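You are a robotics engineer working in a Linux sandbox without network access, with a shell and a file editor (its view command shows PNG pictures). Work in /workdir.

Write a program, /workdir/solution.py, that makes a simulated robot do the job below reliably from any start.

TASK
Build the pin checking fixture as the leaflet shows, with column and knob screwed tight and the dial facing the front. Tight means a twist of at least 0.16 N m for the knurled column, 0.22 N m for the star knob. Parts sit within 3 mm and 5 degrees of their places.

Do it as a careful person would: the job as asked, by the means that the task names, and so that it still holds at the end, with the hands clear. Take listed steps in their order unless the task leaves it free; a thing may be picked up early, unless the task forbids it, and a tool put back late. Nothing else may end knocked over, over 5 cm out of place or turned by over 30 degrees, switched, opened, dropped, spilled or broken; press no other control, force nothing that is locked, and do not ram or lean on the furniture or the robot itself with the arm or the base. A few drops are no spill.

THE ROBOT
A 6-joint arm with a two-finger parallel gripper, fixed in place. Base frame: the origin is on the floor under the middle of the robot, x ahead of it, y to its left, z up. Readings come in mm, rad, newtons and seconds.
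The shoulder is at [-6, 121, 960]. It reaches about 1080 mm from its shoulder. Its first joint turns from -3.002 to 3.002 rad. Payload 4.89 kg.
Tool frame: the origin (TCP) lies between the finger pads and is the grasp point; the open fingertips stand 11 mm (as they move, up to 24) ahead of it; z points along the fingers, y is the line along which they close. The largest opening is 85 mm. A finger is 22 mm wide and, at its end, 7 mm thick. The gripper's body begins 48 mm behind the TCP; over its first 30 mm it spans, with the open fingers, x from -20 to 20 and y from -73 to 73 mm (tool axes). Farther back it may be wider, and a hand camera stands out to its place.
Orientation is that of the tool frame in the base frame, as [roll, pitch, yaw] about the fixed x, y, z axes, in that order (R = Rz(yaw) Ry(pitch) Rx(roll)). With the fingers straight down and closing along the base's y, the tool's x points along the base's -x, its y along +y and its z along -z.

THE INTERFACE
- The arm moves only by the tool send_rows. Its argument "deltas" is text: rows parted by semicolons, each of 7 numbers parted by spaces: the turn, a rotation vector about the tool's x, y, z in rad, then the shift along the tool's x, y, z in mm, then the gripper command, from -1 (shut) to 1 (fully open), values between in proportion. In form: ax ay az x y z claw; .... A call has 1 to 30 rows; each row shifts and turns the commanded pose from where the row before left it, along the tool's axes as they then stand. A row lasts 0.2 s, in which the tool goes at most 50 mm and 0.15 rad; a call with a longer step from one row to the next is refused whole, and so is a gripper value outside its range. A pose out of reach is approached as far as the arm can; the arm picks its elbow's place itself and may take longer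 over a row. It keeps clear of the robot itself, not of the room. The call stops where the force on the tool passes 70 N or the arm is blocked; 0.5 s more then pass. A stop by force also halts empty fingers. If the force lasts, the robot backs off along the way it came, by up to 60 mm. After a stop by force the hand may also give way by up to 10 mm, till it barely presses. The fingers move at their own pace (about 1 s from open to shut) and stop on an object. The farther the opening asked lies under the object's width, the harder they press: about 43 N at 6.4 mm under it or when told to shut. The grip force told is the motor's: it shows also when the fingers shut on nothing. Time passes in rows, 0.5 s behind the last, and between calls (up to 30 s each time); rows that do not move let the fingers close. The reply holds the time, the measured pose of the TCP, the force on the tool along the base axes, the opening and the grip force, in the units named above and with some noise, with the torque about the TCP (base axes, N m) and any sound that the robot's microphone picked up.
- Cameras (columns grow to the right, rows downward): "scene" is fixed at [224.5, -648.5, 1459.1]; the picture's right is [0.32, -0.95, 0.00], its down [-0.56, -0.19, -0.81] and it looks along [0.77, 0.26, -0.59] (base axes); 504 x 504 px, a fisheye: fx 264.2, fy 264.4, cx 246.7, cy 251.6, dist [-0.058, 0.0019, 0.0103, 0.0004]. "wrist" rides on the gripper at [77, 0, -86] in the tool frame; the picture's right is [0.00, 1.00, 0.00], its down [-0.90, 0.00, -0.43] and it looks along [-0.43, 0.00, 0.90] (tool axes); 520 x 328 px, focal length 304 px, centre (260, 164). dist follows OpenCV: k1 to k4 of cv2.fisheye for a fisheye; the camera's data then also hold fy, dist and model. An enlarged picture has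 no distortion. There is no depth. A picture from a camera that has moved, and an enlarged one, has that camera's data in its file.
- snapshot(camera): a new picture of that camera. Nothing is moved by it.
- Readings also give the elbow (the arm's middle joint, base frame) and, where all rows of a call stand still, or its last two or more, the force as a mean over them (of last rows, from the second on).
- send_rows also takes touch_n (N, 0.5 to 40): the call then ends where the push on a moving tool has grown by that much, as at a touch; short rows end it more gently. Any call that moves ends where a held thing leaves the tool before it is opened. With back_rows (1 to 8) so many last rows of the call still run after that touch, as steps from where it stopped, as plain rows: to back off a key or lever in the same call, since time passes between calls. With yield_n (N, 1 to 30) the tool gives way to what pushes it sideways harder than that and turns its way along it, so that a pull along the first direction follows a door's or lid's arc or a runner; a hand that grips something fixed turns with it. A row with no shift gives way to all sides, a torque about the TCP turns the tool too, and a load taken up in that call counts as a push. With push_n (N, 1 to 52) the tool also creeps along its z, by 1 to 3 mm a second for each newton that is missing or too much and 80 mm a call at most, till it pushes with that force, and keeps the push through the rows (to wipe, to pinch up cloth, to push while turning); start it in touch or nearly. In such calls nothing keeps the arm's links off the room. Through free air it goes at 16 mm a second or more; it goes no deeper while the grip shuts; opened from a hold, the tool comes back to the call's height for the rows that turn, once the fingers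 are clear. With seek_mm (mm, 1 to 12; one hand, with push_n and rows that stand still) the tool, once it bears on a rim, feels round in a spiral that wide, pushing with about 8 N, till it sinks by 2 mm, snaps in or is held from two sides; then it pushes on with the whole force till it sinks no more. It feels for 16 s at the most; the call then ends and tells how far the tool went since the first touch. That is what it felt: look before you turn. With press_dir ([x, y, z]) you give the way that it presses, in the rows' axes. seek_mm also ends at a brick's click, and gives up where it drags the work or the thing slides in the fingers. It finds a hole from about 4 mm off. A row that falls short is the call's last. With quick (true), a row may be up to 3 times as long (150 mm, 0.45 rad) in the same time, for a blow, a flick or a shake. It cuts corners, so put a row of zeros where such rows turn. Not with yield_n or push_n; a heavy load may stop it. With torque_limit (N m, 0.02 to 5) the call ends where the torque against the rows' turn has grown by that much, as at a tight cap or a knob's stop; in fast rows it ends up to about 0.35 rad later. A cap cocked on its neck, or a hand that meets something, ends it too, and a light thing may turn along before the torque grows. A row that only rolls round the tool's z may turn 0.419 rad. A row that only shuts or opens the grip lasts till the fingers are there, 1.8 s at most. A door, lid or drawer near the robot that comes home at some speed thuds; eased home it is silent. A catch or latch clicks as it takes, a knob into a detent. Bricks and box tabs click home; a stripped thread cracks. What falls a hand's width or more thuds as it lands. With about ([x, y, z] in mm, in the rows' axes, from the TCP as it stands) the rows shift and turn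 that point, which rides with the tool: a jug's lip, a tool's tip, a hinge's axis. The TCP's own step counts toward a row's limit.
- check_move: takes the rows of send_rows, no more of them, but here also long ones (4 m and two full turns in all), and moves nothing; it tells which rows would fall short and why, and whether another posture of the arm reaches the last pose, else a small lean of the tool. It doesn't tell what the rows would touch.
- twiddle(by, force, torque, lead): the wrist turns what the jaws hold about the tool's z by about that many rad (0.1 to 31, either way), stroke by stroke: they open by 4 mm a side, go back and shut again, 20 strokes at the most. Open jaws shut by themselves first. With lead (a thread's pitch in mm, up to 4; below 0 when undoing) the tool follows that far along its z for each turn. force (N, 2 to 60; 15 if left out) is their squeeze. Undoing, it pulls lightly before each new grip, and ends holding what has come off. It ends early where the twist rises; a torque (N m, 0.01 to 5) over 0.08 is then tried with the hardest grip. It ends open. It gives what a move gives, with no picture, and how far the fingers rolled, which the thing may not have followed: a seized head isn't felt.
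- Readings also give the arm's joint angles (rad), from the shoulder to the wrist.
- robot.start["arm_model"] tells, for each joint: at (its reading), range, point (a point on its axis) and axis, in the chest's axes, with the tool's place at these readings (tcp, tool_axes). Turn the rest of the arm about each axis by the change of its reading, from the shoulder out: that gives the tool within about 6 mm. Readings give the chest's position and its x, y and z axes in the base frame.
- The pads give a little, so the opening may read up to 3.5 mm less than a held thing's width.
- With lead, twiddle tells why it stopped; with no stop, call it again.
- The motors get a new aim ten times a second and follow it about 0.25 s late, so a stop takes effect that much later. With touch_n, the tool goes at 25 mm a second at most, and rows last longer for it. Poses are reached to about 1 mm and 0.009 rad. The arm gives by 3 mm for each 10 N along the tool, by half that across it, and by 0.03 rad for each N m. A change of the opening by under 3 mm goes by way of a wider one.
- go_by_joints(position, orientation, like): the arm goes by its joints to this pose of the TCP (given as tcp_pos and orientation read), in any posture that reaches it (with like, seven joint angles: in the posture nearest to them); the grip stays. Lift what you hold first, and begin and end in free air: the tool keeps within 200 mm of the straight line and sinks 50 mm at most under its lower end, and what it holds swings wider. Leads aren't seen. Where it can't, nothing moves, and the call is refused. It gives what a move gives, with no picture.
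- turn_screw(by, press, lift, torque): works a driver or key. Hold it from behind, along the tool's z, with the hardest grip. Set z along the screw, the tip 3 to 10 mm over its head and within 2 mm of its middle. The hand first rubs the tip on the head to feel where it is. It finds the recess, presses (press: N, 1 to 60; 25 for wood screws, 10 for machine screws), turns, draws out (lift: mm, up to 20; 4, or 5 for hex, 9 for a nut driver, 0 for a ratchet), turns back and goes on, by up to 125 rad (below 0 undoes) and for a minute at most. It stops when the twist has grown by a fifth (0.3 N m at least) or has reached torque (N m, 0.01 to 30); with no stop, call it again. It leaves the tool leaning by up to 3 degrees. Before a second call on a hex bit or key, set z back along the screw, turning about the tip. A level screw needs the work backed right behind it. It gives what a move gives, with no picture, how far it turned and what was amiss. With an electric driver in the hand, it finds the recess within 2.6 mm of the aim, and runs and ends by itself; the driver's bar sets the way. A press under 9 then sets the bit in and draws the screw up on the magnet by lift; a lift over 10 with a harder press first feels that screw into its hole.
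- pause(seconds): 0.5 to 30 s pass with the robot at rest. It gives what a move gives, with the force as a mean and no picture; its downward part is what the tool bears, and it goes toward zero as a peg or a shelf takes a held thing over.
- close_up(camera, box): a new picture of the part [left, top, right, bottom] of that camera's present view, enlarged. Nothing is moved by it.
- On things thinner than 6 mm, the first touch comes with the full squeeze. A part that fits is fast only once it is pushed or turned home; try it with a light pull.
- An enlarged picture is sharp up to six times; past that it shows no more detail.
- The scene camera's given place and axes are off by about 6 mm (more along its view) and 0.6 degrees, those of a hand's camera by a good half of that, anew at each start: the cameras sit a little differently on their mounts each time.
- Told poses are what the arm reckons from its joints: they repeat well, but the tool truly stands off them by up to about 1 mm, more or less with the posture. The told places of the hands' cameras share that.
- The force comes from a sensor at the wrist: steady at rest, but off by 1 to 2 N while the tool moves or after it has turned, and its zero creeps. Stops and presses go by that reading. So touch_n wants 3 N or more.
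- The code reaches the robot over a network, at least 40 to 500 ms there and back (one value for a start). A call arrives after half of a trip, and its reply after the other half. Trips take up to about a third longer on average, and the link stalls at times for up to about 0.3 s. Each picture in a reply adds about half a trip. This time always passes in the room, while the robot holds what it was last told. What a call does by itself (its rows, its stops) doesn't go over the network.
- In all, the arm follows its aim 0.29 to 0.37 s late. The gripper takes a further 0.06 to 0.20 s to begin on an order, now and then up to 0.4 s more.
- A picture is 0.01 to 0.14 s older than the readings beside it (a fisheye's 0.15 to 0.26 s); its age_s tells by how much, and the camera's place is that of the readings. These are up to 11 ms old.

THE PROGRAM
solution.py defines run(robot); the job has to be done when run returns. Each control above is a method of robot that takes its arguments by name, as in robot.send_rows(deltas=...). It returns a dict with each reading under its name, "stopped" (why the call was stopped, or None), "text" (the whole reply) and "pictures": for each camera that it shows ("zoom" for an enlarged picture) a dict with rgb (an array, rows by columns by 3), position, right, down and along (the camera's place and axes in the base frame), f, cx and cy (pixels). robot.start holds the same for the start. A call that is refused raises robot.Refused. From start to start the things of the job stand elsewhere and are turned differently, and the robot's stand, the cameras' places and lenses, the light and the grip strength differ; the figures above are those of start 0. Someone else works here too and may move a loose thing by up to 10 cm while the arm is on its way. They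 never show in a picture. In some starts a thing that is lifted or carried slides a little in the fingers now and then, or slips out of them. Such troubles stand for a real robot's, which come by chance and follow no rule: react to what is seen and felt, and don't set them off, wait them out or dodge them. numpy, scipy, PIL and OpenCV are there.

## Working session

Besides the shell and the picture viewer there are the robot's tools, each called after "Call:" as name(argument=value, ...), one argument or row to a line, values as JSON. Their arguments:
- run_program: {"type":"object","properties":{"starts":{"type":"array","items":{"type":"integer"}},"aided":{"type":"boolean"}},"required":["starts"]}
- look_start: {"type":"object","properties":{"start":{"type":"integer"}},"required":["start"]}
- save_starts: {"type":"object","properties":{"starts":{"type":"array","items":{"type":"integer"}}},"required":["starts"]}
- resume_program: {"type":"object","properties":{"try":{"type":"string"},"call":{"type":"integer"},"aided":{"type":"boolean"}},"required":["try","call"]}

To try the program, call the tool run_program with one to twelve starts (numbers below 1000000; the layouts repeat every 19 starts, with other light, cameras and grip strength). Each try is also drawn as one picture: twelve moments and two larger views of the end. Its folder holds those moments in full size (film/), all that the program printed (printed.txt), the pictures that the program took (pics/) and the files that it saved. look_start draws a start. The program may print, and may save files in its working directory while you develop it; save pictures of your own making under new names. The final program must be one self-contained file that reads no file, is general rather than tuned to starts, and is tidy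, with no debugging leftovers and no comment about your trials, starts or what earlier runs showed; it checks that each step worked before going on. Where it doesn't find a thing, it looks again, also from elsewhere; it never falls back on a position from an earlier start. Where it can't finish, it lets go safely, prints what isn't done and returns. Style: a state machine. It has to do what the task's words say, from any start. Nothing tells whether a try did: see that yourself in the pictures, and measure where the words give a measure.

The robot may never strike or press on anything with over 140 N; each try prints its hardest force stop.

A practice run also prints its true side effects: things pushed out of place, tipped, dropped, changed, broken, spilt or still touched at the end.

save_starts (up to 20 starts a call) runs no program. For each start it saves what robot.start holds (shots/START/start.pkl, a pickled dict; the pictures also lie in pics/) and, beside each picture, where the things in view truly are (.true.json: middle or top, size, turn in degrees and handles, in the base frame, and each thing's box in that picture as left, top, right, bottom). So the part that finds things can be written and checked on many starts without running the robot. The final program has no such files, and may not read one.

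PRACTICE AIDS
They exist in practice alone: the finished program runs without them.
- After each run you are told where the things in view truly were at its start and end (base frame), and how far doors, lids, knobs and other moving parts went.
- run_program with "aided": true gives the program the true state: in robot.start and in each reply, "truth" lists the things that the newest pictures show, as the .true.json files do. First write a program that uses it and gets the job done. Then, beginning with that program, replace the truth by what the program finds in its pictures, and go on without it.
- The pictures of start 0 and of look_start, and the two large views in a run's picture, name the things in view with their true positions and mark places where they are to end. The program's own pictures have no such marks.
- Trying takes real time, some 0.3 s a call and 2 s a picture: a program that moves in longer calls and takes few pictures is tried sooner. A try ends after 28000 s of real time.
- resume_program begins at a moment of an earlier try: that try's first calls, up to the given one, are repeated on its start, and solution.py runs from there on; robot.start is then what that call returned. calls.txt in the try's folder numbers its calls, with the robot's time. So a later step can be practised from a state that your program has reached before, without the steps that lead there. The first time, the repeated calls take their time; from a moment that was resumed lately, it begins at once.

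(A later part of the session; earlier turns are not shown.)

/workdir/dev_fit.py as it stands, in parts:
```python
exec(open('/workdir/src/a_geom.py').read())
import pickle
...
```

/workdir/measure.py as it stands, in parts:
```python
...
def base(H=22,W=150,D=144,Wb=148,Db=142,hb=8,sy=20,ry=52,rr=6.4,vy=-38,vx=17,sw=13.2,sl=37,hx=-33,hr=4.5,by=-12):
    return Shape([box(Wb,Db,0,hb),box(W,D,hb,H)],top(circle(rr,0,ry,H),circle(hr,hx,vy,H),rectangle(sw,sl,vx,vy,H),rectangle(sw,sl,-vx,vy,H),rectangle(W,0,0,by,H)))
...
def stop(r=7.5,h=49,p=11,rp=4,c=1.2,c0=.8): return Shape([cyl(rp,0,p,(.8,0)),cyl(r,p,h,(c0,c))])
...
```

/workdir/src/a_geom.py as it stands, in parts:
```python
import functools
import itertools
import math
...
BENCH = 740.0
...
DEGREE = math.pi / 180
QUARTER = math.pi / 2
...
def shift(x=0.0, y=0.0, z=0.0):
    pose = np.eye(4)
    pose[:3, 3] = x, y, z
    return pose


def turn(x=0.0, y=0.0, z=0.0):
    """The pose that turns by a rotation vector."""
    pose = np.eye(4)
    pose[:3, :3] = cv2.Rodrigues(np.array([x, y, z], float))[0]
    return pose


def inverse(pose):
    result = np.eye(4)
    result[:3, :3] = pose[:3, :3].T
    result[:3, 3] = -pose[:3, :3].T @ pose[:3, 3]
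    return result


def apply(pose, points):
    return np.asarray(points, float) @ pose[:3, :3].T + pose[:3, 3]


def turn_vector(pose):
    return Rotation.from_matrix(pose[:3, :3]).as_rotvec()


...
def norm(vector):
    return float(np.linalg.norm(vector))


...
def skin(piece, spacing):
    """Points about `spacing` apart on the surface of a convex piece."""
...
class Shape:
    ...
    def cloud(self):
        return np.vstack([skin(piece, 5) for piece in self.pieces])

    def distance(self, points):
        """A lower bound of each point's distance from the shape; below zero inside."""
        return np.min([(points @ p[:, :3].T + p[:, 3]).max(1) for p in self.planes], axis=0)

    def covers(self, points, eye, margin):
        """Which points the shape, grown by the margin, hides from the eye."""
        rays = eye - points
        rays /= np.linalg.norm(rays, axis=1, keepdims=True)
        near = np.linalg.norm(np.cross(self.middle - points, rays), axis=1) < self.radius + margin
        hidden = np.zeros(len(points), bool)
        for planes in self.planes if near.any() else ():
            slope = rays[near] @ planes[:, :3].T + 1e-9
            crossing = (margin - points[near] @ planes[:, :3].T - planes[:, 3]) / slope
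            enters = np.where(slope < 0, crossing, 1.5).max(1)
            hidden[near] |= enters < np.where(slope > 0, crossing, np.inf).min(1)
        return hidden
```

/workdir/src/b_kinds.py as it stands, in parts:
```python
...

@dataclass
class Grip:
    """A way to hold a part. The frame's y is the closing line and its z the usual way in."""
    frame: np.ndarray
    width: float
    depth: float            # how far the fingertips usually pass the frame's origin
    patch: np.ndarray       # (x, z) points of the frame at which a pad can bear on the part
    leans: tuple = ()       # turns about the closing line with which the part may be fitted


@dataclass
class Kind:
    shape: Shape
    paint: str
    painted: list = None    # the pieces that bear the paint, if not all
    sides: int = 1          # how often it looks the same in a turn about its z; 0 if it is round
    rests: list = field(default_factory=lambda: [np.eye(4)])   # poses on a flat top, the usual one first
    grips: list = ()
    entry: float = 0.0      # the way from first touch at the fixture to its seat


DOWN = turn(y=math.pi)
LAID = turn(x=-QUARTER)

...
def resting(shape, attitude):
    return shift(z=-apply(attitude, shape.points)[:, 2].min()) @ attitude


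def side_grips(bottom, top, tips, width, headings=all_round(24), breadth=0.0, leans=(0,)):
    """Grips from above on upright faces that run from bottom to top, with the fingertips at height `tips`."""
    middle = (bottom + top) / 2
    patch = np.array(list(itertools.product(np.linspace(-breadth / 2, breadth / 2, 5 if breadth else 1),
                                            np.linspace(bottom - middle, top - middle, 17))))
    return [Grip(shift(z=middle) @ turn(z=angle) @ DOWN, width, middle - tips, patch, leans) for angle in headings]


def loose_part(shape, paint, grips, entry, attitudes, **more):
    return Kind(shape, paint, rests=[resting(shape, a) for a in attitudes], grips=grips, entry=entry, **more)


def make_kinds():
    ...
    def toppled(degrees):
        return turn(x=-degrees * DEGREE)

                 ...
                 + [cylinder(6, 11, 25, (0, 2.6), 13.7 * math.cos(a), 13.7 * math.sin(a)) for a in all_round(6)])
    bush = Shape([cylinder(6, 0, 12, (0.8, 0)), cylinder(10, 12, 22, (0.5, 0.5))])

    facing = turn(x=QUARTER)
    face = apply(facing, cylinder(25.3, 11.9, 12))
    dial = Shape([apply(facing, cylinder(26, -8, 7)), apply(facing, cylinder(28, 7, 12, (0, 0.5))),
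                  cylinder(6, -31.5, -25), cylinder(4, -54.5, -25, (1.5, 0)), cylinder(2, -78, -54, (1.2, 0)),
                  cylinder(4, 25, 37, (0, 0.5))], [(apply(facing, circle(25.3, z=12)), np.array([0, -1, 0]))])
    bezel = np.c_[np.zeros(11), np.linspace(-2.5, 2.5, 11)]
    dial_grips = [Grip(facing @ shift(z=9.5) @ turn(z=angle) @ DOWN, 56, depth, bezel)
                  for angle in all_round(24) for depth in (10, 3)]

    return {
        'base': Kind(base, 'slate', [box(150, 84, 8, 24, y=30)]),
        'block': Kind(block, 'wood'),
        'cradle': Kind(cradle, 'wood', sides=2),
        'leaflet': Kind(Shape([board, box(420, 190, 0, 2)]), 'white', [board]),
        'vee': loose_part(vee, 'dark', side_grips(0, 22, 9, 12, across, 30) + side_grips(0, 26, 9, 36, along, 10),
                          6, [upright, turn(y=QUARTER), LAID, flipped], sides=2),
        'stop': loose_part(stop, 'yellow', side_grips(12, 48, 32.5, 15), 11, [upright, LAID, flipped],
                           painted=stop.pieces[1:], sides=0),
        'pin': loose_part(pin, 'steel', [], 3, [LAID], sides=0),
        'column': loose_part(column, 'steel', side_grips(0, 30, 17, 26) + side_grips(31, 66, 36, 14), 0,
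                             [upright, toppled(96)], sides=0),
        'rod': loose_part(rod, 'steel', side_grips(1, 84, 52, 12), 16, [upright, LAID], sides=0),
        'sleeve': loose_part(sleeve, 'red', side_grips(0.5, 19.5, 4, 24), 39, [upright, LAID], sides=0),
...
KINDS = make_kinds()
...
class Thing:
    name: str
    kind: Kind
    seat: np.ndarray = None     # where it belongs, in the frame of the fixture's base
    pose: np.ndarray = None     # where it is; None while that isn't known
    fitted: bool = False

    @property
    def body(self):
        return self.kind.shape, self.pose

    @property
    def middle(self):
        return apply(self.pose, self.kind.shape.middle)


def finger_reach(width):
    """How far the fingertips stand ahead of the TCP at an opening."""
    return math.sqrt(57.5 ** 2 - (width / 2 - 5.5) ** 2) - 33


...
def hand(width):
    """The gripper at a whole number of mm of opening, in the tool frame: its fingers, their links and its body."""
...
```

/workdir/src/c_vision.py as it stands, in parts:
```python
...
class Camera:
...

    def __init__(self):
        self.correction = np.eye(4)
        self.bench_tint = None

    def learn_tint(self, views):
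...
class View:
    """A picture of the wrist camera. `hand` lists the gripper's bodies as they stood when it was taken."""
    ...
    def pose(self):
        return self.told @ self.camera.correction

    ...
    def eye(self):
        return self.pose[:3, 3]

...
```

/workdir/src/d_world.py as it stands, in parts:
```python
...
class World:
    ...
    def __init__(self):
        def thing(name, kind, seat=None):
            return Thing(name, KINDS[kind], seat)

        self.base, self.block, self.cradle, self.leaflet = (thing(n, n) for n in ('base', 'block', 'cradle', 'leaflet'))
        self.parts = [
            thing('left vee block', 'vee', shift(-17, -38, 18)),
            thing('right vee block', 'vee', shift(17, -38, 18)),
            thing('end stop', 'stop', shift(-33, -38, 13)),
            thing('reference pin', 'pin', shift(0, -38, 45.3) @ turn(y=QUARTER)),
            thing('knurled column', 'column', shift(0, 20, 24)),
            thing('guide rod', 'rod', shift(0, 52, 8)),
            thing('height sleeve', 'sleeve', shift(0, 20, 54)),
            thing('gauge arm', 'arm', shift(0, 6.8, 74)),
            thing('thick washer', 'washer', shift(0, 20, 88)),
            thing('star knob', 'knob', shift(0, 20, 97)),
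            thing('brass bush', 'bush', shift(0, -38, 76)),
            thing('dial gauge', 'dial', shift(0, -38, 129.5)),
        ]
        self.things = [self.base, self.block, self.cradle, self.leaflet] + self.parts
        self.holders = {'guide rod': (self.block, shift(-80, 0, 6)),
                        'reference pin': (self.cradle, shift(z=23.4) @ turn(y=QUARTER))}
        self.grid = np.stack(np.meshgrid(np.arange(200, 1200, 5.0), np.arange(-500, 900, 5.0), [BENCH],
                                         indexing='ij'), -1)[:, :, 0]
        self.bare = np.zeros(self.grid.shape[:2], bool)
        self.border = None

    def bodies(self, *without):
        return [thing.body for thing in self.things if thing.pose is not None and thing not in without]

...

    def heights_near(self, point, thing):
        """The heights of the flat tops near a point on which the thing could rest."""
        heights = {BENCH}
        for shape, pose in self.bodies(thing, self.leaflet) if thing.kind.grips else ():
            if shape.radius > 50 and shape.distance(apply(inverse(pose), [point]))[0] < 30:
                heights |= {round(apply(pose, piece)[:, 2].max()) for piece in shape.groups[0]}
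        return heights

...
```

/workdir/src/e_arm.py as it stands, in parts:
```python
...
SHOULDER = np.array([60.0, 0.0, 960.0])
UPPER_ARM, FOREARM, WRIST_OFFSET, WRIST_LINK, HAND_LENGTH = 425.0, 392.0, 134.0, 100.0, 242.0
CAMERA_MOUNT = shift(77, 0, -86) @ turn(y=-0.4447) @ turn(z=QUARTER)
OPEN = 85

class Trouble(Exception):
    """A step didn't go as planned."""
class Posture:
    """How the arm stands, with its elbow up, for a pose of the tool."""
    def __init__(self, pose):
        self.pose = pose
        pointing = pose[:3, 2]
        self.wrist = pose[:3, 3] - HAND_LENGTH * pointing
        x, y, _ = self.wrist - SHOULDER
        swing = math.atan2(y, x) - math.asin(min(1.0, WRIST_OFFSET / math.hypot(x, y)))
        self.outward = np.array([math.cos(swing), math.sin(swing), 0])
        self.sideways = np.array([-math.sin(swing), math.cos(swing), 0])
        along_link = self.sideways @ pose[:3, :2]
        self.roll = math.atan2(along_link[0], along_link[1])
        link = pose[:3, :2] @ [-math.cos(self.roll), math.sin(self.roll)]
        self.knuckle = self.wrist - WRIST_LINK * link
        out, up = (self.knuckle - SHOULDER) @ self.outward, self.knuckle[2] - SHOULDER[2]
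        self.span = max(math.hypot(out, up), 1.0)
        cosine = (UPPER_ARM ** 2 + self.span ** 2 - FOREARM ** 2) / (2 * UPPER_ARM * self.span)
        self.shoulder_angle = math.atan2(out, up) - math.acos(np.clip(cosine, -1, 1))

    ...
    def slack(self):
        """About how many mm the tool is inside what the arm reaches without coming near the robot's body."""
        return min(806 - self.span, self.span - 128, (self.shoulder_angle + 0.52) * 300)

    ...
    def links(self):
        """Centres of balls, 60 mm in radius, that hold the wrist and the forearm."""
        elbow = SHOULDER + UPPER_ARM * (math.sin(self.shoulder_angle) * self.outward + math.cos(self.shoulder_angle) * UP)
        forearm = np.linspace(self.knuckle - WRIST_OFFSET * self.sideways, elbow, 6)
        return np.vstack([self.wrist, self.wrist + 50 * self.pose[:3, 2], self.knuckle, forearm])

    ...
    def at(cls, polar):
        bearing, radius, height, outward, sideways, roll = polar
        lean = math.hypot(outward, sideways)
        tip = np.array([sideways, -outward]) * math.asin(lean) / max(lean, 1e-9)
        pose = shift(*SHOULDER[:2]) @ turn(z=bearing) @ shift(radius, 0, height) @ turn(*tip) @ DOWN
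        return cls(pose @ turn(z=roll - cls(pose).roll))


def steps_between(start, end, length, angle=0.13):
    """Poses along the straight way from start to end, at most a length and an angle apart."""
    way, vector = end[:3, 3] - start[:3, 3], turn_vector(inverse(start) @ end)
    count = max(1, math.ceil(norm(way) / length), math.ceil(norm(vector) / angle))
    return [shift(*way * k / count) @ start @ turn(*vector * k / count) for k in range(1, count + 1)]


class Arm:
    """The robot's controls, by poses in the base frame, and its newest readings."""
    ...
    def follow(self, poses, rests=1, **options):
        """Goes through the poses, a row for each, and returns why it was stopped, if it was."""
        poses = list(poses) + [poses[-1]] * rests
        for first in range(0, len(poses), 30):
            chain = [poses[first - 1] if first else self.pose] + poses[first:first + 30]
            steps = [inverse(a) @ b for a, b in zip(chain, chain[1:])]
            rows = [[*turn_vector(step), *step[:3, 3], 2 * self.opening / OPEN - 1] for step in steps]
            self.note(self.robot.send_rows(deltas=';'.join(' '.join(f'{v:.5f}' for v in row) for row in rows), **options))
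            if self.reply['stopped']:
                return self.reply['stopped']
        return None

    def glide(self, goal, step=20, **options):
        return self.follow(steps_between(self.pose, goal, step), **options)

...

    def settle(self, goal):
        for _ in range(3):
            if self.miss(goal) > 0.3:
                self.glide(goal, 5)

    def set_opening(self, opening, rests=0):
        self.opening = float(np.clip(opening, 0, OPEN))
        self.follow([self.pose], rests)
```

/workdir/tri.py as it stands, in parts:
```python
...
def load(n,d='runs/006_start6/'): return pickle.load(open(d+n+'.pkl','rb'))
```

```bash
cd /workdir && head -52 runs/010_start6/printed.txt | sed -E 's/would fall short: row [0-9, ]+//' | cut -c1-170
```

```text
roll 0.07911600260826493 [0.079, 0.178, 0.0, 1.656, 1.833, 1.571, 0.079] 0.17710999006679728
[[ 1.00000e-03  9.03000e-01  4.30000e-01  5.24200e+02]
 [ 1.00000e+00 -0.00000e+00 -1.00000e-03  1.76981e+02]
 [-0.00000e+00  4.30000e-01 -9.03000e-01  1.12050e+03]
 [ 0.00000e+00  0.00000e+00  0.00000e+00  1.00000e+00]] {'position': array([ 523.9,  176.3, 1120.3]), 'right': array([-1.e-04,  1.e+00, -8.e-04]), 'down': array([9.026e-0
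go None 1.83 1.36
{'stopped': None, 'text': "(row 22: the arm would meet the robot's body; short by 4.0 mm and 0.0 rad; no clear posture reaches the last pose from here; it does with the t
-0.7 770 r 270.0 q2 0.03 span 144 (row 22: the arm would meet the robot's body; short by 4.
-0.7 850 r 220.0 q2 -0.66 span 152 (row 27: the arm would meet the robot's body; short by 9.0 mm and 0.035 rad; 
-0.7 930 r 200.0 q2 -0.93 span 217 (row 29: the arm would meet the robot's body; short by 5.0 mm and 0.017 rad; no clear
-0.7 1010 every row is in reach
-0.7 1090 every row is in reach
go None 1.44 0.48
-0.35 770 r 270.0 q2 0.03 span 144 (row 22: the arm would meet the robot's body; short by 4.
-0.35 850 r 220.0 q2 -0.66 span 152 (row 27: the arm would meet the robot's body; short by 9.0 mm and 0.035 rad; 
-0.35 930 r 200.0 q2 -0.93 span 217 (row 29: the arm would meet the robot's body; short by 6.0 mm and 0.035 rad; no clear
-0.35 1010 every row is in reach
-0.35 1090 every row is in reach
go None 1.52 0.33
0 770 r 270.0 q2 0.03 span 144 (row 22: the arm would meet the robot's body; short by 4.
0 850 r 220.0 q2 -0.66 span 152 (row 27: the arm would meet the robot's body; short by 9.0 mm and 0.035 rad; 
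0 930 r 200.0 q2 -0.93 span 217 (row 29: the arm would meet the robot's body; short by 5.0 mm and 0.017 rad; no clear
0 1010 every row is in reach
0 1090 every row is in reach
go None 0.71 1.07
0.35 770 r 260.0 q2 0.01 span 133 (row 23: the arm would meet the robot's body; short by 13.0 m
0.35 850 r 220.0 q2 -0.66 span 152 (row 27: the arm would meet the robot's body; short by 9.0 mm and 0.035 rad; 
0.35 930 r 200.0 q2 -0.93 span 217 (row 29: the arm would meet the robot's body; short by 5.0 mm and 0.017 rad; no clear
0.35 1010 every row is in reach
0.35 1090 every row is in reach
go None 1.36 0.96
0.7 770 r 260.0 q2 0.01 span 133 (row 23: the arm would meet the robot's body; short by 13.0 m
0.7 850 r 220.0 q2 -0.66 span 152 (row 27: the arm would meet the robot's body; short by 9.0 mm and 0.035 rad; 
0.7 930 r 200.0 q2 -0.93 span 217 (row 29: the arm would meet the robot's body; short by 5.0 mm and 0.017 rad; no clear
0.7 1010 every row is in reach
0.7 1090 every row is in reach
go None 1.05 2.06
1.05 770 r 270.0 q2 0.03 span 144 (row 22: the arm would meet the robot's body; short by 4.
1.05 850 r 220.0 q2 -0.66 span 152 (row 27: the arm would meet the robot's body; short by 10.0 mm and 0.035 rad;
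1.05 930 r 310.0 q2 -0.41 span 278 (row 18: the arm would meet the robot's b
1.05 1010 r 350.0 q2 -0.37 span 368 (row 14: the arm would me
1.05 1090 r 370.0 q2 -0.35 span 445 (row 12: the arm 
go None 2.78 0.61
400 (-0.5, 0) slack 243 every row is in reach
400 (-0.77, 0) slack 286 every row is in reach
400 (0.77, 0) slack -31 (row 2: the arm would meet the robot's body; short by 0.0 mm and 0.314 rad; a
400 (0, 0.77) slack 226 every row is in reach
400 (0, -0.77) slack 199 every row is in reach
400 (-0.6, 0.6) slack 302 every row is in reach
400 (-0.6, -0.6) slack 308 every row is in reach
600 (-0.5, 0) slack 167 every row is in reach
600 (-0.77, 0) slack 85 every row is in reach
```

```bash
cd /workdir && cat src/a_geom.py src/b_kinds.py src/e_arm.py > solution.py; cat >> solution.py <<'EOF'
def run(robot):
    np.set_printoptions(precision=2,suppress=True,linewidth=200)
    a=Arm(robot)
    def err(g): return np.r_[a.pose[:3,3]-g[:3,3],turn_vector(a.pose@inverse(g))/DEGREE]
    def go(pol):
        p0=Posture(a.pose).polar; n=int(max(abs(np.array(pol)-p0)/[.04,25,25,.06,.06,.08]))+1
        r=a.follow([Posture.at(p).pose for p in np.linspace(p0,pol,n+1)[1:]]); return Posture.at(pol).pose
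    for pol in ([0,560,1000,0,0,0],[.5,700,1000,0,0,1.5],[.2,450,980,0,0,-1]):
        g=go(pol); print('go   ',err(g))
        for i in range(2): a.follow([a.pose],2); print('still',err(g))
        for i in range(5): a.glide(g,5); print('corr ',err(g))
    g=a.pose
    for d in (.3,.3,.3,.3,.3,-.3,-.3,-.3,-.3,-.3,-.3,-.3):
        a.glide(shift(x=d)@a.pose); print('step',d,err(g))
    for i in range(4):
        a.glide(shift(z=-8)@a.pose,2); print('down',err(g))
EOF
```

```text
(no output)
```

Call:
run_program(
  starts=[6],
)

```text
start 6: the program ran to its end; ended at 77 s after 41 calls; force stops 0; side effects: none; picture: runs/011_start6/film.png
truly, at the start (base frame, mm): fixture base middle [594.0, 110.0, 759.0], turned -90.0 degrees; vee block middle [485.0, 22.0, 753.0], turned -86.0 degrees; vee block middle [468.0, 77.0, 753.0], turned 19.0 degrees; reference pin middle [524.0, 377.0, 763.0], turned -18.0 degrees; end stop middle [561.0, 209.0, 764.0], turned -26.0 degrees; guide rod middle [641.0, -59.0, 788.0], turned -93.0 degrees; height sleeve middle [755.0, 117.0, 750.0], turned -156.0 degrees; gauge arm middle [434.0, -77.0, 747.0], turned -157.0 degrees; thick washer middle [721.0, 39.0, 744.0], turned -54.0 degrees; brass bush middle [633.0, -292.0, 751.0], turned 110.0 degrees; dial gauge middle [723.0, -85.0, 750.0], turned 1.0 degrees; knurled column middle [739.0, 190.0, 783.0], turned 142.0 degrees; star knob middle [724.0, 279.0, 752.0], turned 87.0 degrees; pin cradle middle [524.0, 377.0, 750.0], turned -108.0 degrees; leaflet middle [892.0, 15.0, 873.0], turned -91.0 degrees; parts block middle [636.0, -138.0, 767.0], turned -93.0 degrees
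truly, at the end (base frame, mm): fixture base middle [594.0, 110.0, 759.0], turned -90.0 degrees; vee block middle [485.0, 22.0, 753.0], turned -86.0 degrees; vee block middle [468.0, 77.0, 753.0], turned 19.0 degrees; reference pin middle [524.0, 377.0, 763.0], turned -18.0 degrees; end stop middle [561.0, 209.0, 764.0], turned -26.0 degrees; guide rod middle [641.0, -59.0, 788.0], turned -93.0 degrees; height sleeve middle [755.0, 117.0, 750.0], turned -156.0 degrees; gauge arm middle [434.0, -77.0, 747.0], turned -157.0 degrees; thick washer middle [721.0, 39.0, 744.0], turned -54.0 degrees; brass bush middle [633.0, -292.0, 751.0], turned 110.0 degrees; dial gauge middle [723.0, -85.0, 750.0], turned 1.0 degrees; knurled column middle [739.0, 190.0, 783.0], turned 142.0 degrees; star knob middle [724.0, 279.0, 752.0], turned 87.0 degrees; parts block middle [636.0, -138.0, 767.0], turned -93.0 degrees; pin cradle middle [524.0, 377.0, 750.0], turned -108.0 degrees; leaflet middle [892.0, 15.0, 873.0], turned -91.0 degrees
go    [ 0.1   0.2  -0.3  -0.09  0.02 -0.06]
still [ 0.1   0.4  -0.3  -0.2   0.05  0.06]
still [ 0.1   0.4  -0.3  -0.2   0.05  0.06]
corr  [ 0.1  -0.7   0.6   0.35  0.09  0.06]
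corr  [-0.3   0.4  -0.7  -0.2   0.05 -0.06]
corr  [-0.1   0.5   0.7  -0.2   0.05 -0.06]
corr  [-0.1  -0.3  -0.1   0.26 -0.3   0.06]
corr  [-0.1  -0.3  -0.1   0.26 -0.3   0.06]
go    [ 1.29 -0.3  -1.5  -0.18  0.46  0.06]
still [ 1.39 -0.4  -1.6  -0.18  0.46  0.06]
still [ 1.39 -0.4  -1.5  -0.18  0.46  0.06]
corr  [-0.11  0.7  -0.8  -0.23 -0.05  0.  ]
corr  [ 0.09 -0.6   0.5   0.3   0.02  0.06]
corr  [-0.01  0.6   0.8  -0.15 -0.09 -0.46]
corr  [-0.11 -0.4  -0.4  -0.17 -0.03  0.06]
corr  [-0.11 -0.5  -0.4   0.3   0.02  0.06]
go    [ 0.27  0.1   0.1  -0.06 -0.07 -0.06]
still [ 0.27  0.2   0.1  -0.06 -0.07 -0.06]
still [ 0.37  0.2   0.1  -0.06 -0.07 -0.06]
corr  [ 0.37  0.2   0.1  -0.06 -0.07 -0.06]
corr  [ 0.37  0.2   0.1  -0.06 -0.07 -0.06]
corr  [-0.53  0.2   0.2  -0.05  0.3   0.28]
corr  [-0.03 -0.7   0.2  -0.01 -0.11 -0.  ]
corr  [-0.13 -0.    0.   -0.06 -0.07 -0.  ]
step 0.3 [0. 0. 0. 0. 0. 0.]
step 0.3 [0. 0. 0. 0. 0. 0.]
step 0.3 [1.  0.2 0.1 0.  0.  0. ]
step 0.3 [1.  0.1 0.1 0.  0.  0. ]
step 0.3 [1.  0.1 0.1 0.  0.  0. ]
step -0.3 [1.  0.1 0.1 0.  0.  0. ]
step -0.3 [1.  0.1 0.1 0.  0.  0. ]
step -0.3 [1.  0.1 0.1 0.  0.  0. ]
step -0.3 [0.1 0.2 0.1 0.  0.  0. ]
step -0.3 [0.1 0.3 0.1 0.  0.  0. ]
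step -0.3 [0.1 0.3 0.1 0.  0.  0. ]
step -0.3 [0.1 0.3 0.1 0.  0.  0. ]
down [-0.8  0.1 -8.4  0.   0.   0. ]
down [ -0.8   0.2 -15.8   0.    0.    0. ]
down [ -0.8   0.1 -24.3   0.    0.    0. ]
down [ -0.7  -0.2 -32.2   0.    0.    0. ]
```

```bash
cd /workdir
python - <<'EOF'
s=open('src/e_arm.py').read()
s=s.replace("CAMERA_MOUNT = shift(77, 0, -86) @ turn(y=-0.4447) @ turn(z=QUARTER)\n","")
s=s.replace("swing = math.atan2(y, x)","self.swing = math.atan2(y, x)").replace("math.cos(swing)","math.cos(self.swing)").replace("math.sin(swing)","math.sin(self.swing)")
s=s.replace("        return min(806 - self.span, self.span - 128, (self.shoulder_angle + 0.52) * 300)",
"        farthest_back = np.interp(self.swing, [0.1, 0.25], [-0.62, -0.3])\n        return min(806 - self.span, self.span - 153, (self.shoulder_angle - farthest_back) * 300)")
s=s.replace('''        """Goes through the poses, a row for each, and returns why it was stopped, if it was."""
        poses = list(poses) + [poses[-1]] * rests
''','''        """Goes through the poses, a row for each, and returns why it was stopped, if it was.
        The arm lands most truly after a row of about 3 mm, so a longer last row is split."""
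        *poses, goal = poses
        before = poses[-1] if poses else self.pose
        if norm(goal[:3, 3] - before[:3, 3]) > 6:
            poses.append(steps_between(before, goal, 3.5)[-2])
        poses += [goal] * (1 + rests)
''')
a=s.index("    def settle"); b=s.index("    def set_opening")
s=s[:a]+s[b:]
open('src/e_arm.py','w').write(s)

s=open('src/a_geom.py').read()
s=s.replace("import functools\n","import collections\nimport functools\n")
s=s.replace("        return np.vstack([skin(piece, 5) for piece in self.pieces])","        return np.vstack([skin(piece, np.clip(np.ptp(piece, axis=0).prod() ** (1 / 3) / 6, 3, 10)) for piece in self.pieces])")
open('src/a_geom.py','w').write(s)

s=open('src/b_kinds.py').read()
a=s.index("@dataclass\nclass Grip"); b=s.index("DOWN = turn")
s=s[:a]+'''@dataclass
class Grip:
    """A way to hold a part. In each of its frames, y is the closing line and z the usual way in."""
    frames: list
    width: float
    depth: float            # how far the fingertips usually pass a frame's origin
    patch: np.ndarray       # (x, z) points of a frame at which a pad can bear on the part


@dataclass(eq=False)
class Kind:
    shape: Shape
    paint: str
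    painted: list = None    # the pieces that bear the paint, if not all
    sides: int = 1          # how often it looks the same in a turn about its z; 0 if it is round
    rests: list = field(default_factory=lambda: [np.eye(4)])   # poses on a flat top, the usual one first
    grips: list = ()
    entry: float = 0.0      # the way from its first touch at the fixture to its seat
    torque: float = 0.0     # N m with which it is screwed on
    lean: float = 20.0      # degrees by which the hand may lean while fitting it


'''+s[b:]
a=s.index("def side_grips"); b=s.index("def loose_part")
s=s[:a]+'''def side_grip(bottom, top, tips, width, headings=all_round(24), breadth=0.0):
    """A grip from above on upright faces that run from bottom to top, with the fingertips at height `tips`."""
    middle = (max(bottom, tips) + min(top, tips + 24)) / 2
    patch = np.array(list(itertools.product(np.linspace(-breadth / 2, breadth / 2, 9 if breadth else 1),
                                            np.linspace(middle - top, middle - bottom, 33))))
    return Grip([shift(z=middle) @ turn(z=angle) @ DOWN for angle in headings], width, middle - tips, patch)


'''+s[b:]
a=s.index("    bezel = np.c_"); b=s.index("    return {")
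s=s[:a]+'''    by_bezel = Grip([facing @ shift(z=9.5) @ turn(z=angle) @ DOWN for angle in all_round(24)], 56, 12,
                    np.c_[np.zeros(11), np.linspace(-2.5, 2.5, 11)])
    by_middle = Grip([turn(z=angle) @ turn(y=QUARTER) for angle in all_round(24)], 12, 3,
                     np.c_[np.linspace(-12, 12, 25), np.zeros(25)])

'''+s[b:]
a=s.index("        'vee': loose_part"); b=s.index("    }\n")
s=s[:a]+'''        'vee': loose_part(vee, 'dark', [side_grip(0, 22, 9, 12, across, 30), side_grip(0, 26, 9, 36, along, 10)],
                          [upright, turn(y=QUARTER), LAID, flipped], entry=6, sides=2),
        'stop': loose_part(stop, 'yellow', [side_grip(12, 48, 32.5, 15)], [upright, LAID, flipped], entry=11,
                           painted=stop.pieces[1:], sides=0),
        'pin': loose_part(pin, 'steel', [by_middle], [LAID], entry=3, sides=0),
        'column': loose_part(column, 'steel', [side_grip(0, 30, 17, 26), side_grip(31, 66, 36, 14)],
                             [upright, toppled(96)], entry=14, torque=0.3, lean=1, sides=0),
        'rod': loose_part(rod, 'steel', [side_grip(1, 84, 56, 12)], [upright, LAID], entry=16, sides=0),
        'sleeve': loose_part(sleeve, 'red', [side_grip(0.5, 19.5, 4, 24)], [upright, LAID], entry=56, sides=0),
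        'arm': loose_part(arm, 'blue', [side_grip(0, 14, 2.5, 28, across, 40)], [upright, turn(y=QUARTER)], entry=36),
        'washer': loose_part(washer, 'dark', [side_grip(0.5, 8.5, 1.5, 26)], [upright, LAID], entry=22, sides=0),
        'knob': loose_part(knob, 'dark', [side_grip(11, 22.5, 10, 35.5, all_round(6), 14)],
                           [upright, toppled(60), flipped], entry=13, torque=0.36, lean=1, sides=6),
        'bush': loose_part(bush, 'yellow', [side_grip(12.5, 21.5, 13.5, 20)], [upright, toppled(70), flipped],
                           entry=12, sides=0),
        'dial': loose_part(dial, 'white', [by_bezel], [LAID, facing], entry=46.5, lean=50, painted=[face]),
'''+s[b:]
s=s.replace('''def loose_part(shape, paint, grips, entry, attitudes, **more):
    return Kind(shape, paint, rests=[resting(shape, a) for a in attitudes], grips=grips, entry=entry, **more)''','''def loose_part(shape, paint, grips, attitudes, **more):
    return Kind(shape, paint, rests=[resting(shape, a) for a in attitudes], grips=grips, **more)''')
s=s.replace("    pose: np.ndarray = None     # where it is;","    host: 'Thing' = None        # the part that takes it, if that has some play of its own\n    pose: np.ndarray = None     # where it is;")
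open('src/b_kinds.py','w').write(s)

s=open('src/c_vision.py').read()
s=s.replace('''    def __init__(self):
        self.correction = np.eye(4)
        self.bench_tint = None
''','''    def __init__(self, picture, tool):
        self.correction = np.eye(4)
        self.bench_tint = None
        self.plain = View(self, picture, [])
        self.mount = inverse(tool) @ self.plain.told

    def box_round(self, points, tool):
        """The part of the plain picture, in the same proportions, that holds the points."""
        local = apply(inverse(tool @ self.mount @ self.correction), points)
        pixels = self.plain.centre + self.plain.focal * local[:, :2] / np.maximum(local[:, 2:], 1)
        size = self.plain.size
        low, high = np.clip(pixels.min(0), 0, size), np.clip(pixels.max(0), 0, size)
        half = size / 2 * np.clip(((high - low + 24) / size).max(), 0.2, 1)
        middle = np.clip((low + high) / 2, half, size - half)
        return [*(middle - half).tolist(), *(middle + half).tolist()]
''')
open('src/c_vision.py','w').write(s)
EOF
cat > src/f_plan.py <<'EOF'


# ---------------------------------------------------------------- planning

CRUISE = BENCH + 175    # on longer ways, the hand and its load stay above this


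@dataclass
class Load:
    """A part in the hand, with its pose in the tool frame."""
    part: Thing
    in_hand: np.ndarray


@dataclass
class Plan:
    """How a part is to be held and where it is to go."""
    hold: np.ndarray        # the tool's pose in the part's frame
    width: float
    opening: float          # of the fingers on the way in
    goal: np.ndarray        # the part's pose there: in the base's frame if it is to be fitted
    fitting: bool


@functools.lru_cache(maxsize=None)
def hand_cloud(width):
    return np.vstack([shape.cloud for shape in hand(width)])


@functools.lru_cache(maxsize=None)
def holds(kind):
    """All poses of the tool in a part's frame at which the pads bear on it; with the width and a cost of each."""
    found = []
    for rank, grip in enumerate(kind.grips):
        patch, reach = np.insert(grip.patch, 1, 0, axis=1), finger_reach(grip.width)
        usual = None
        for lean, slide, less in itertools.product(all_round(24), (0, -6, 6), (0, 3, 6, 9, 12, 15, 18, 22)):
            tool = turn(y=lean) @ shift(slide, 0, grip.depth - less - reach)
            x, _, z = apply(inverse(tool), patch).T
            bearing = np.count_nonzero((abs(x) < 10) & (z < reach - 1) & (z > reach - 34))
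            usual = usual or bearing
            if bearing >= 0.3 * usual:
                cost = 2 * rank + 5 * max(0.0, 1 - bearing / usual) + abs(slide) / 4 + less / 6
                found += [(frame @ tool, grip.width, cost) for frame in grip.frames]
    return [np.array(column) for column in zip(*found)]


def lean_of(tools):
    return np.arccos(np.clip(-tools[..., 2, 2], -1, 1))


def backed_off(tool, shape, pose):
    """The pose of the tool, drawn back along its z, at which the fingertips are well clear of a body."""
    nearest = apply(inverse(tool) @ pose, shape.points)[:, 2].min()
    return tool @ shift(z=min(-70.0, nearest - 55))


class Planner:
    """Chooses holds, places, viewpoints and ways that keep clear of all things on the bench."""

    def __init__(self, world, camera):
        self.world, self.camera = world, camera

    def crowding(self, tool, opening, without=(), load=None, least=0.5, wanted=6.0):
        """A cost that grows as the hand nears anything; infinite where it would touch, or can't get there."""
        posture = Posture(tool)
        if not posture.reachable:
            return math.inf
        cloud = apply(tool, hand_cloud(round(opening)))
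        if cloud[:, 2].min() < BENCH + 0.9 or posture.links[:, 2].min() < BENCH + 110:
            return math.inf
        if load:
            cloud = np.vstack([cloud, apply(tool @ load.in_hand, load.part.kind.shape.cloud)])
            without = (*without, load.part)
        gap = min(self.world.gap(cloud, wanted, without), self.world.gap(posture.links, 60 + wanted, without) - 60)
        if gap < least:
            return math.inf
        return 10 * (1 - gap / wanted) ** 2 + self.world.risk(cloud) + 3 * max(0.0, 1 - posture.slack / 25)

    def way_in(self, part, pose, tool, width, openings, least):
        """The cost of bringing the hand round a part at a pose (or away from it), and the best opening for that."""
        shape = part.kind.shape
        cost = self.crowding(tool, width, [part], least=least)
        if cost == math.inf or shape.gap(apply(inverse(pose) @ tool, hand_cloud(round(width + 3))), 1) < 0.4:
            return math.inf, None
        back = backed_off(tool, shape, pose)
        choices = []
        for opening in openings:
            way = [tool, tool @ shift(z=-15), tool @ shift(z=-35), back]
            choices.append((max(self.crowding(p, opening, [part], least=least) for p in way) + len(choices), opening))
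            if choices[-1][0] < len(choices):
                break
        worst, opening = min(choices)
        return max(cost, worst), opening

    def plan(self, part, goals, lean, least):
        """The best way to bring a part to one of the (cost, pose) goals, with the hand leaning there by at most
        `lean` degrees: hold, width, opening and goal. `least` is the room that the hand needs where it picks."""
        tools, widths, costs = holds(part.kind)
        picking = lean_of(part.pose @ tools)
        placing = np.array([lean_of(pose @ tools) for _, pose in goals])
        priors = costs + 6 * picking + 6 * placing + np.array([cost for cost, _ in goals])[:, None]
        priors[(placing > lean * DEGREE) | (picking > 62 * DEGREE)] = math.inf
        picks, places, best, lowest = {}, {}, None, math.inf
        order = np.argsort(priors, axis=None)[:np.isfinite(priors).sum()]
        for g, k in zip(*np.unravel_index(order, priors.shape)):
            if priors[g, k] >= lowest - 0.5 or len(picks) + len(places) > 5000:
                break
            if k not in picks:
                openings = [min(OPEN, widths[k] + more) for more in (16, 8)]
                picks[k] = self.way_in(part, part.pose, part.pose @ tools[k], widths[k], openings, least)
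            if priors[g, k] + picks[k][0] >= lowest:
                continue
            goal = goals[g][1]
            key = (goal @ tools[k] * [100, 100, 100, 2]).round().astype(int).tobytes()
            if key not in places:
                places[key] = self.way_in(part, goal, goal @ tools[k], widths[k], [widths[k] + 7], 0.5)[0]
                if not Posture(shift(z=part.kind.entry + 25) @ goal @ tools[k]).reachable:
                    places[key] = math.inf
            rolls = sum(max(0.0, abs(Posture(pose @ tools[k]).roll) - 1.5) for pose in (part.pose, goal))
            total = priors[g, k] + picks[k][0] + places[key] + rolls
            if total < lowest:
                best, lowest = (tools[k], widths[k], picks[k][1], goal), total
        return best

    def seats(self, part):
        """The (cost, pose) goals at which a part may be fitted. The dial can be turned once it is in."""
        seat = self.world.base.pose @ part.seat
        if part.kind is KINDS['dial']:
            return [(bool(angle) * 8 + abs(angle), seat @ turn(z=angle)) for angle in all_round(24)]
        twins = [turn(z=angle) for angle in all_round(part.kind.sides or 24)]
        if part.kind is KINDS['pin']:
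            return [(0, shift(z=2.5) @ seat @ twin @ flip) for twin in twins for flip in (np.eye(4), DOWN)]
        return [(0, seat @ twin) for twin in twins]

    def plan_fitting(self, part):
        found = self.plan(part, self.seats(part), part.kind.lean, 2.0)
        return found and Plan(*found[:3], inverse(self.world.base.pose) @ found[3], True)

    def plan_moving(self, part):
        """A plan that sets a part down on a free spot: the usual way up if that can be done."""
        spots = self.world.free_spots(part)
        for rest in part.kind.rests:
            middle = apply(rest, part.kind.shape.middle) * [1, 1, 0]
            goals = [(k / 2, shift(*spot) @ turn(z=angle) @ shift(*-middle) @ rest)
                     for k, spot in enumerate(spots) for angle in all_round(8)]
            found = goals and self.plan(part, goals, 62, 0.5)
            if found:
                return Plan(*found, False)
        return None

    def vantage(self, thing, point, distance, azimuth, opening, load=None):
        """A pose of the tool from which the camera sees a point from a distance, if it can along an azimuth."""
        aim = apply(self.camera.mount, [0, 0, distance])
        options = sorted((2 * abs(offset) + abs(tilt) / 10, offset, tilt)
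                         for offset in all_round(12) for tilt in (0, 12, -12, 24, 36))
        best, lowest = None, math.inf
        for cost, offset, tilt in options:
            if cost >= lowest:
                break
            tool = shift(*point) @ turn(z=azimuth + offset) @ turn(y=-tilt * DEGREE) @ DOWN @ shift(*-aim)
            cost += self.crowding(tool, opening, load=load, least=10, wanted=25)
            if cost < lowest and thing and thing.pose is not None:
                cost += 6 * self.world.share_hidden(thing, (tool @ self.camera.mount)[:3, 3])
            if cost < lowest:
                best, lowest = tool, cost
        if best is None:
            raise Trouble('there is no place to look from')
        return best

    def route(self, start, goal, opening, load):
        """Poses that lead from start to goal, over the top of everything unless the way is short."""
        a, b = Posture(start).polar, Posture(goal).polar
        hang = 30 if load is None else max(30, np.linalg.norm(apply(load.in_hand, load.part.kind.shape.points), axis=1).max())
        short = norm(start[:3, 3] - goal[:3, 3]) < 130 or min(a[2], b[2]) > CRUISE + hang
        ways = [[a, b]] if short else []
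        for more, radius in ((0, 1200), (0, 680), (70, 680), (140, 560)):
            tops = [np.r_[p[:2], max(p[2], CRUISE + hang + more), p[3:]] for p in (a, b)]
            inner = [np.r_[p[0], min(p[1], radius), p[2:]] for p in tops]
            ways.append([a, tops[0], inner[0], inner[1], tops[1], b])
        best, lowest = None, math.inf
        for way in ways:
            poses = self.along(way)
            cost = sum(min(50.0, self.crowding(pose, opening, load=load, wanted=15)) for pose in poses[:-1])
            if cost < lowest:
                best, lowest = poses, cost
            if cost < 8:
                break
        return [pose for pair in zip([start] + best[:-1], best[:-1] + [goal]) for pose in steps_between(*pair, 46, 0.145)]

    @staticmethod
    def along(way):
        """Poses between the polar corners of a way, drawn in or out to where the arm reaches."""
        poses = []
        for a, b in zip(way, way[1:]):
            bearing, radius, height, outward, sideways, roll = b - a
            length = norm([bearing * max(a[1], b[1]), radius, height])
            count = math.ceil(max(length / 40, norm([abs(roll) + abs(bearing), 1.4 * outward, 1.4 * sideways]) / 0.135))
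            for polar in np.linspace(a, b, count + 1)[1:]:
                posture = Posture.at(polar)
                while posture.slack < 5 and abs(polar[1] - 560) > 8:
                    polar[1] += 8 * np.sign(560 - polar[1])
                    posture = Posture.at(polar)
                poses.append(posture.pose)
        return poses or [Posture.at(way[-1]).pose]
EOF
python - <<'EOF'
s=open('/workdir/src/a_geom.py').read()
s=s.replace('''    def covers(''','''    def gap(self, points, enough):
        """The least distance of the points from the shape, or `enough` if it is more than that."""
        near = ((points > self.low - enough) & (points < self.high + enough)).all(1)
        return min(enough, self.distance(points[near]).min()) if near.any() else enough

    def covers(''')
open('/workdir/src/a_geom.py','w').write(s)
s=open('/workdir/src/d_world.py').read()
s=s.replace('''        self.things = [self.base''','''        self.named = {part.name: part for part in self.parts}
        for name, host in (('gauge arm', 'guide rod'), ('brass bush', 'gauge arm'), ('dial gauge', 'brass bush')):
            self.named[name].host = self.named[host]
        self.things = [self.base''')
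s=s.replace('''    def heights_near(''','''    def gap(self, points, enough, without):
        """The least distance of the points from the known things, or `enough` if it is more than that."""
        low, high = points.min(0), points.max(0)
        gap = enough
        for shape, pose in self.bodies(*without):
            middle = apply(pose, shape.middle)
            if norm(middle - np.clip(middle, low, high)) < shape.radius + enough:
                gap = min(gap, shape.gap(apply(inverse(pose), points), enough))
        return gap

    def cells(self, points):
        places = np.round((points[:, :2] - self.grid[0, 0, :2]) / 5).astype(int)
        return tuple(np.clip(places, 0, np.array(self.bare.shape) - 1).T)

    def footprints(self, bodies):
        mask = np.zeros(self.bare.shape, np.uint8)
        for shape, pose in bodies:
            cv2.fillConvexPoly(mask, cv2.convexHull(np.c_[self.cells(apply(pose, shape.points))[::-1]].astype(np.int32)), 1)
        return mask

    def mark_clutter(self):
        """Notes the patches of the bench that are neither bare nor beside a known thing."""
        top = np.zeros(self.bare.shape, np.uint8)
        cv2.fillConvexPoly(top, np.c_[self.cells(self.border[:, 0])[::-1]].astype(np.int32), 1)
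        self.on_bench = top.view(bool)
        explained = cv2.dilate(self.footprints(self.bodies()), np.ones((5, 5))).view(bool)
        rest = self.on_bench & ~self.bare & ~explained
        self.clutter = cv2.morphologyEx(rest.view(np.uint8), cv2.MORPH_OPEN, np.ones((4, 4))).view(bool)

    def risk(self, points):
        """A cost for points that hang low over clutter, whose height isn't known."""
        heights = points[self.clutter[self.cells(points)], 2]
        return 6 * max(0.0, 1 - (heights.min() - BENCH) / 130) if len(heights) else 0.0

    def free_spots(self, part):
        """A few roomy places on the bench, within easy reach and not where the part is."""
        free = self.on_bench & ~self.clutter & ~self.footprints(self.bodies()).view(bool)
        room = 5 * cv2.distanceTransform(free.view(np.uint8), cv2.DIST_L2, 5)
        radius = np.hypot(self.grid[..., 0] - SHOULDER[0], self.grid[..., 1])
        score = np.minimum(room, 130) - np.maximum(abs(radius - 570) - 90, 0) / 2
        score[room < part.kind.shape.radius + 15] = -math.inf
        spots = []
        while len(spots) < 3 and score.max() > -math.inf:
            spots.append(self.grid[np.unravel_index(score.argmax(), score.shape)])
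            score[np.linalg.norm(self.grid - spots[-1], axis=2) < 70] = -math.inf
        return spots

    def share_hidden(self, thing, eye):
        points = apply(thing.pose, thing.kind.shape.cloud[::9])
        hidden = np.zeros(len(points), bool)
        for shape, pose in self.bodies(thing):
            hidden |= shape.covers(apply(inverse(pose), points), apply(inverse(pose), eye), 0)
        return hidden.mean()

    def move_base(self, pose):
        for part in self.parts:
            if part.fitted:
                part.pose = pose @ inverse(self.base.pose) @ part.pose
        self.base.pose = pose

    def heights_near(''')
s=s.replace("        self.border = None\n","        self.on_bench, self.clutter = np.ones_like(self.bare), np.zeros_like(self.bare)\n        self.border = None\n")
open('/workdir/src/d_world.py','w').write(s)
EOF
```

```text
(no output)
```

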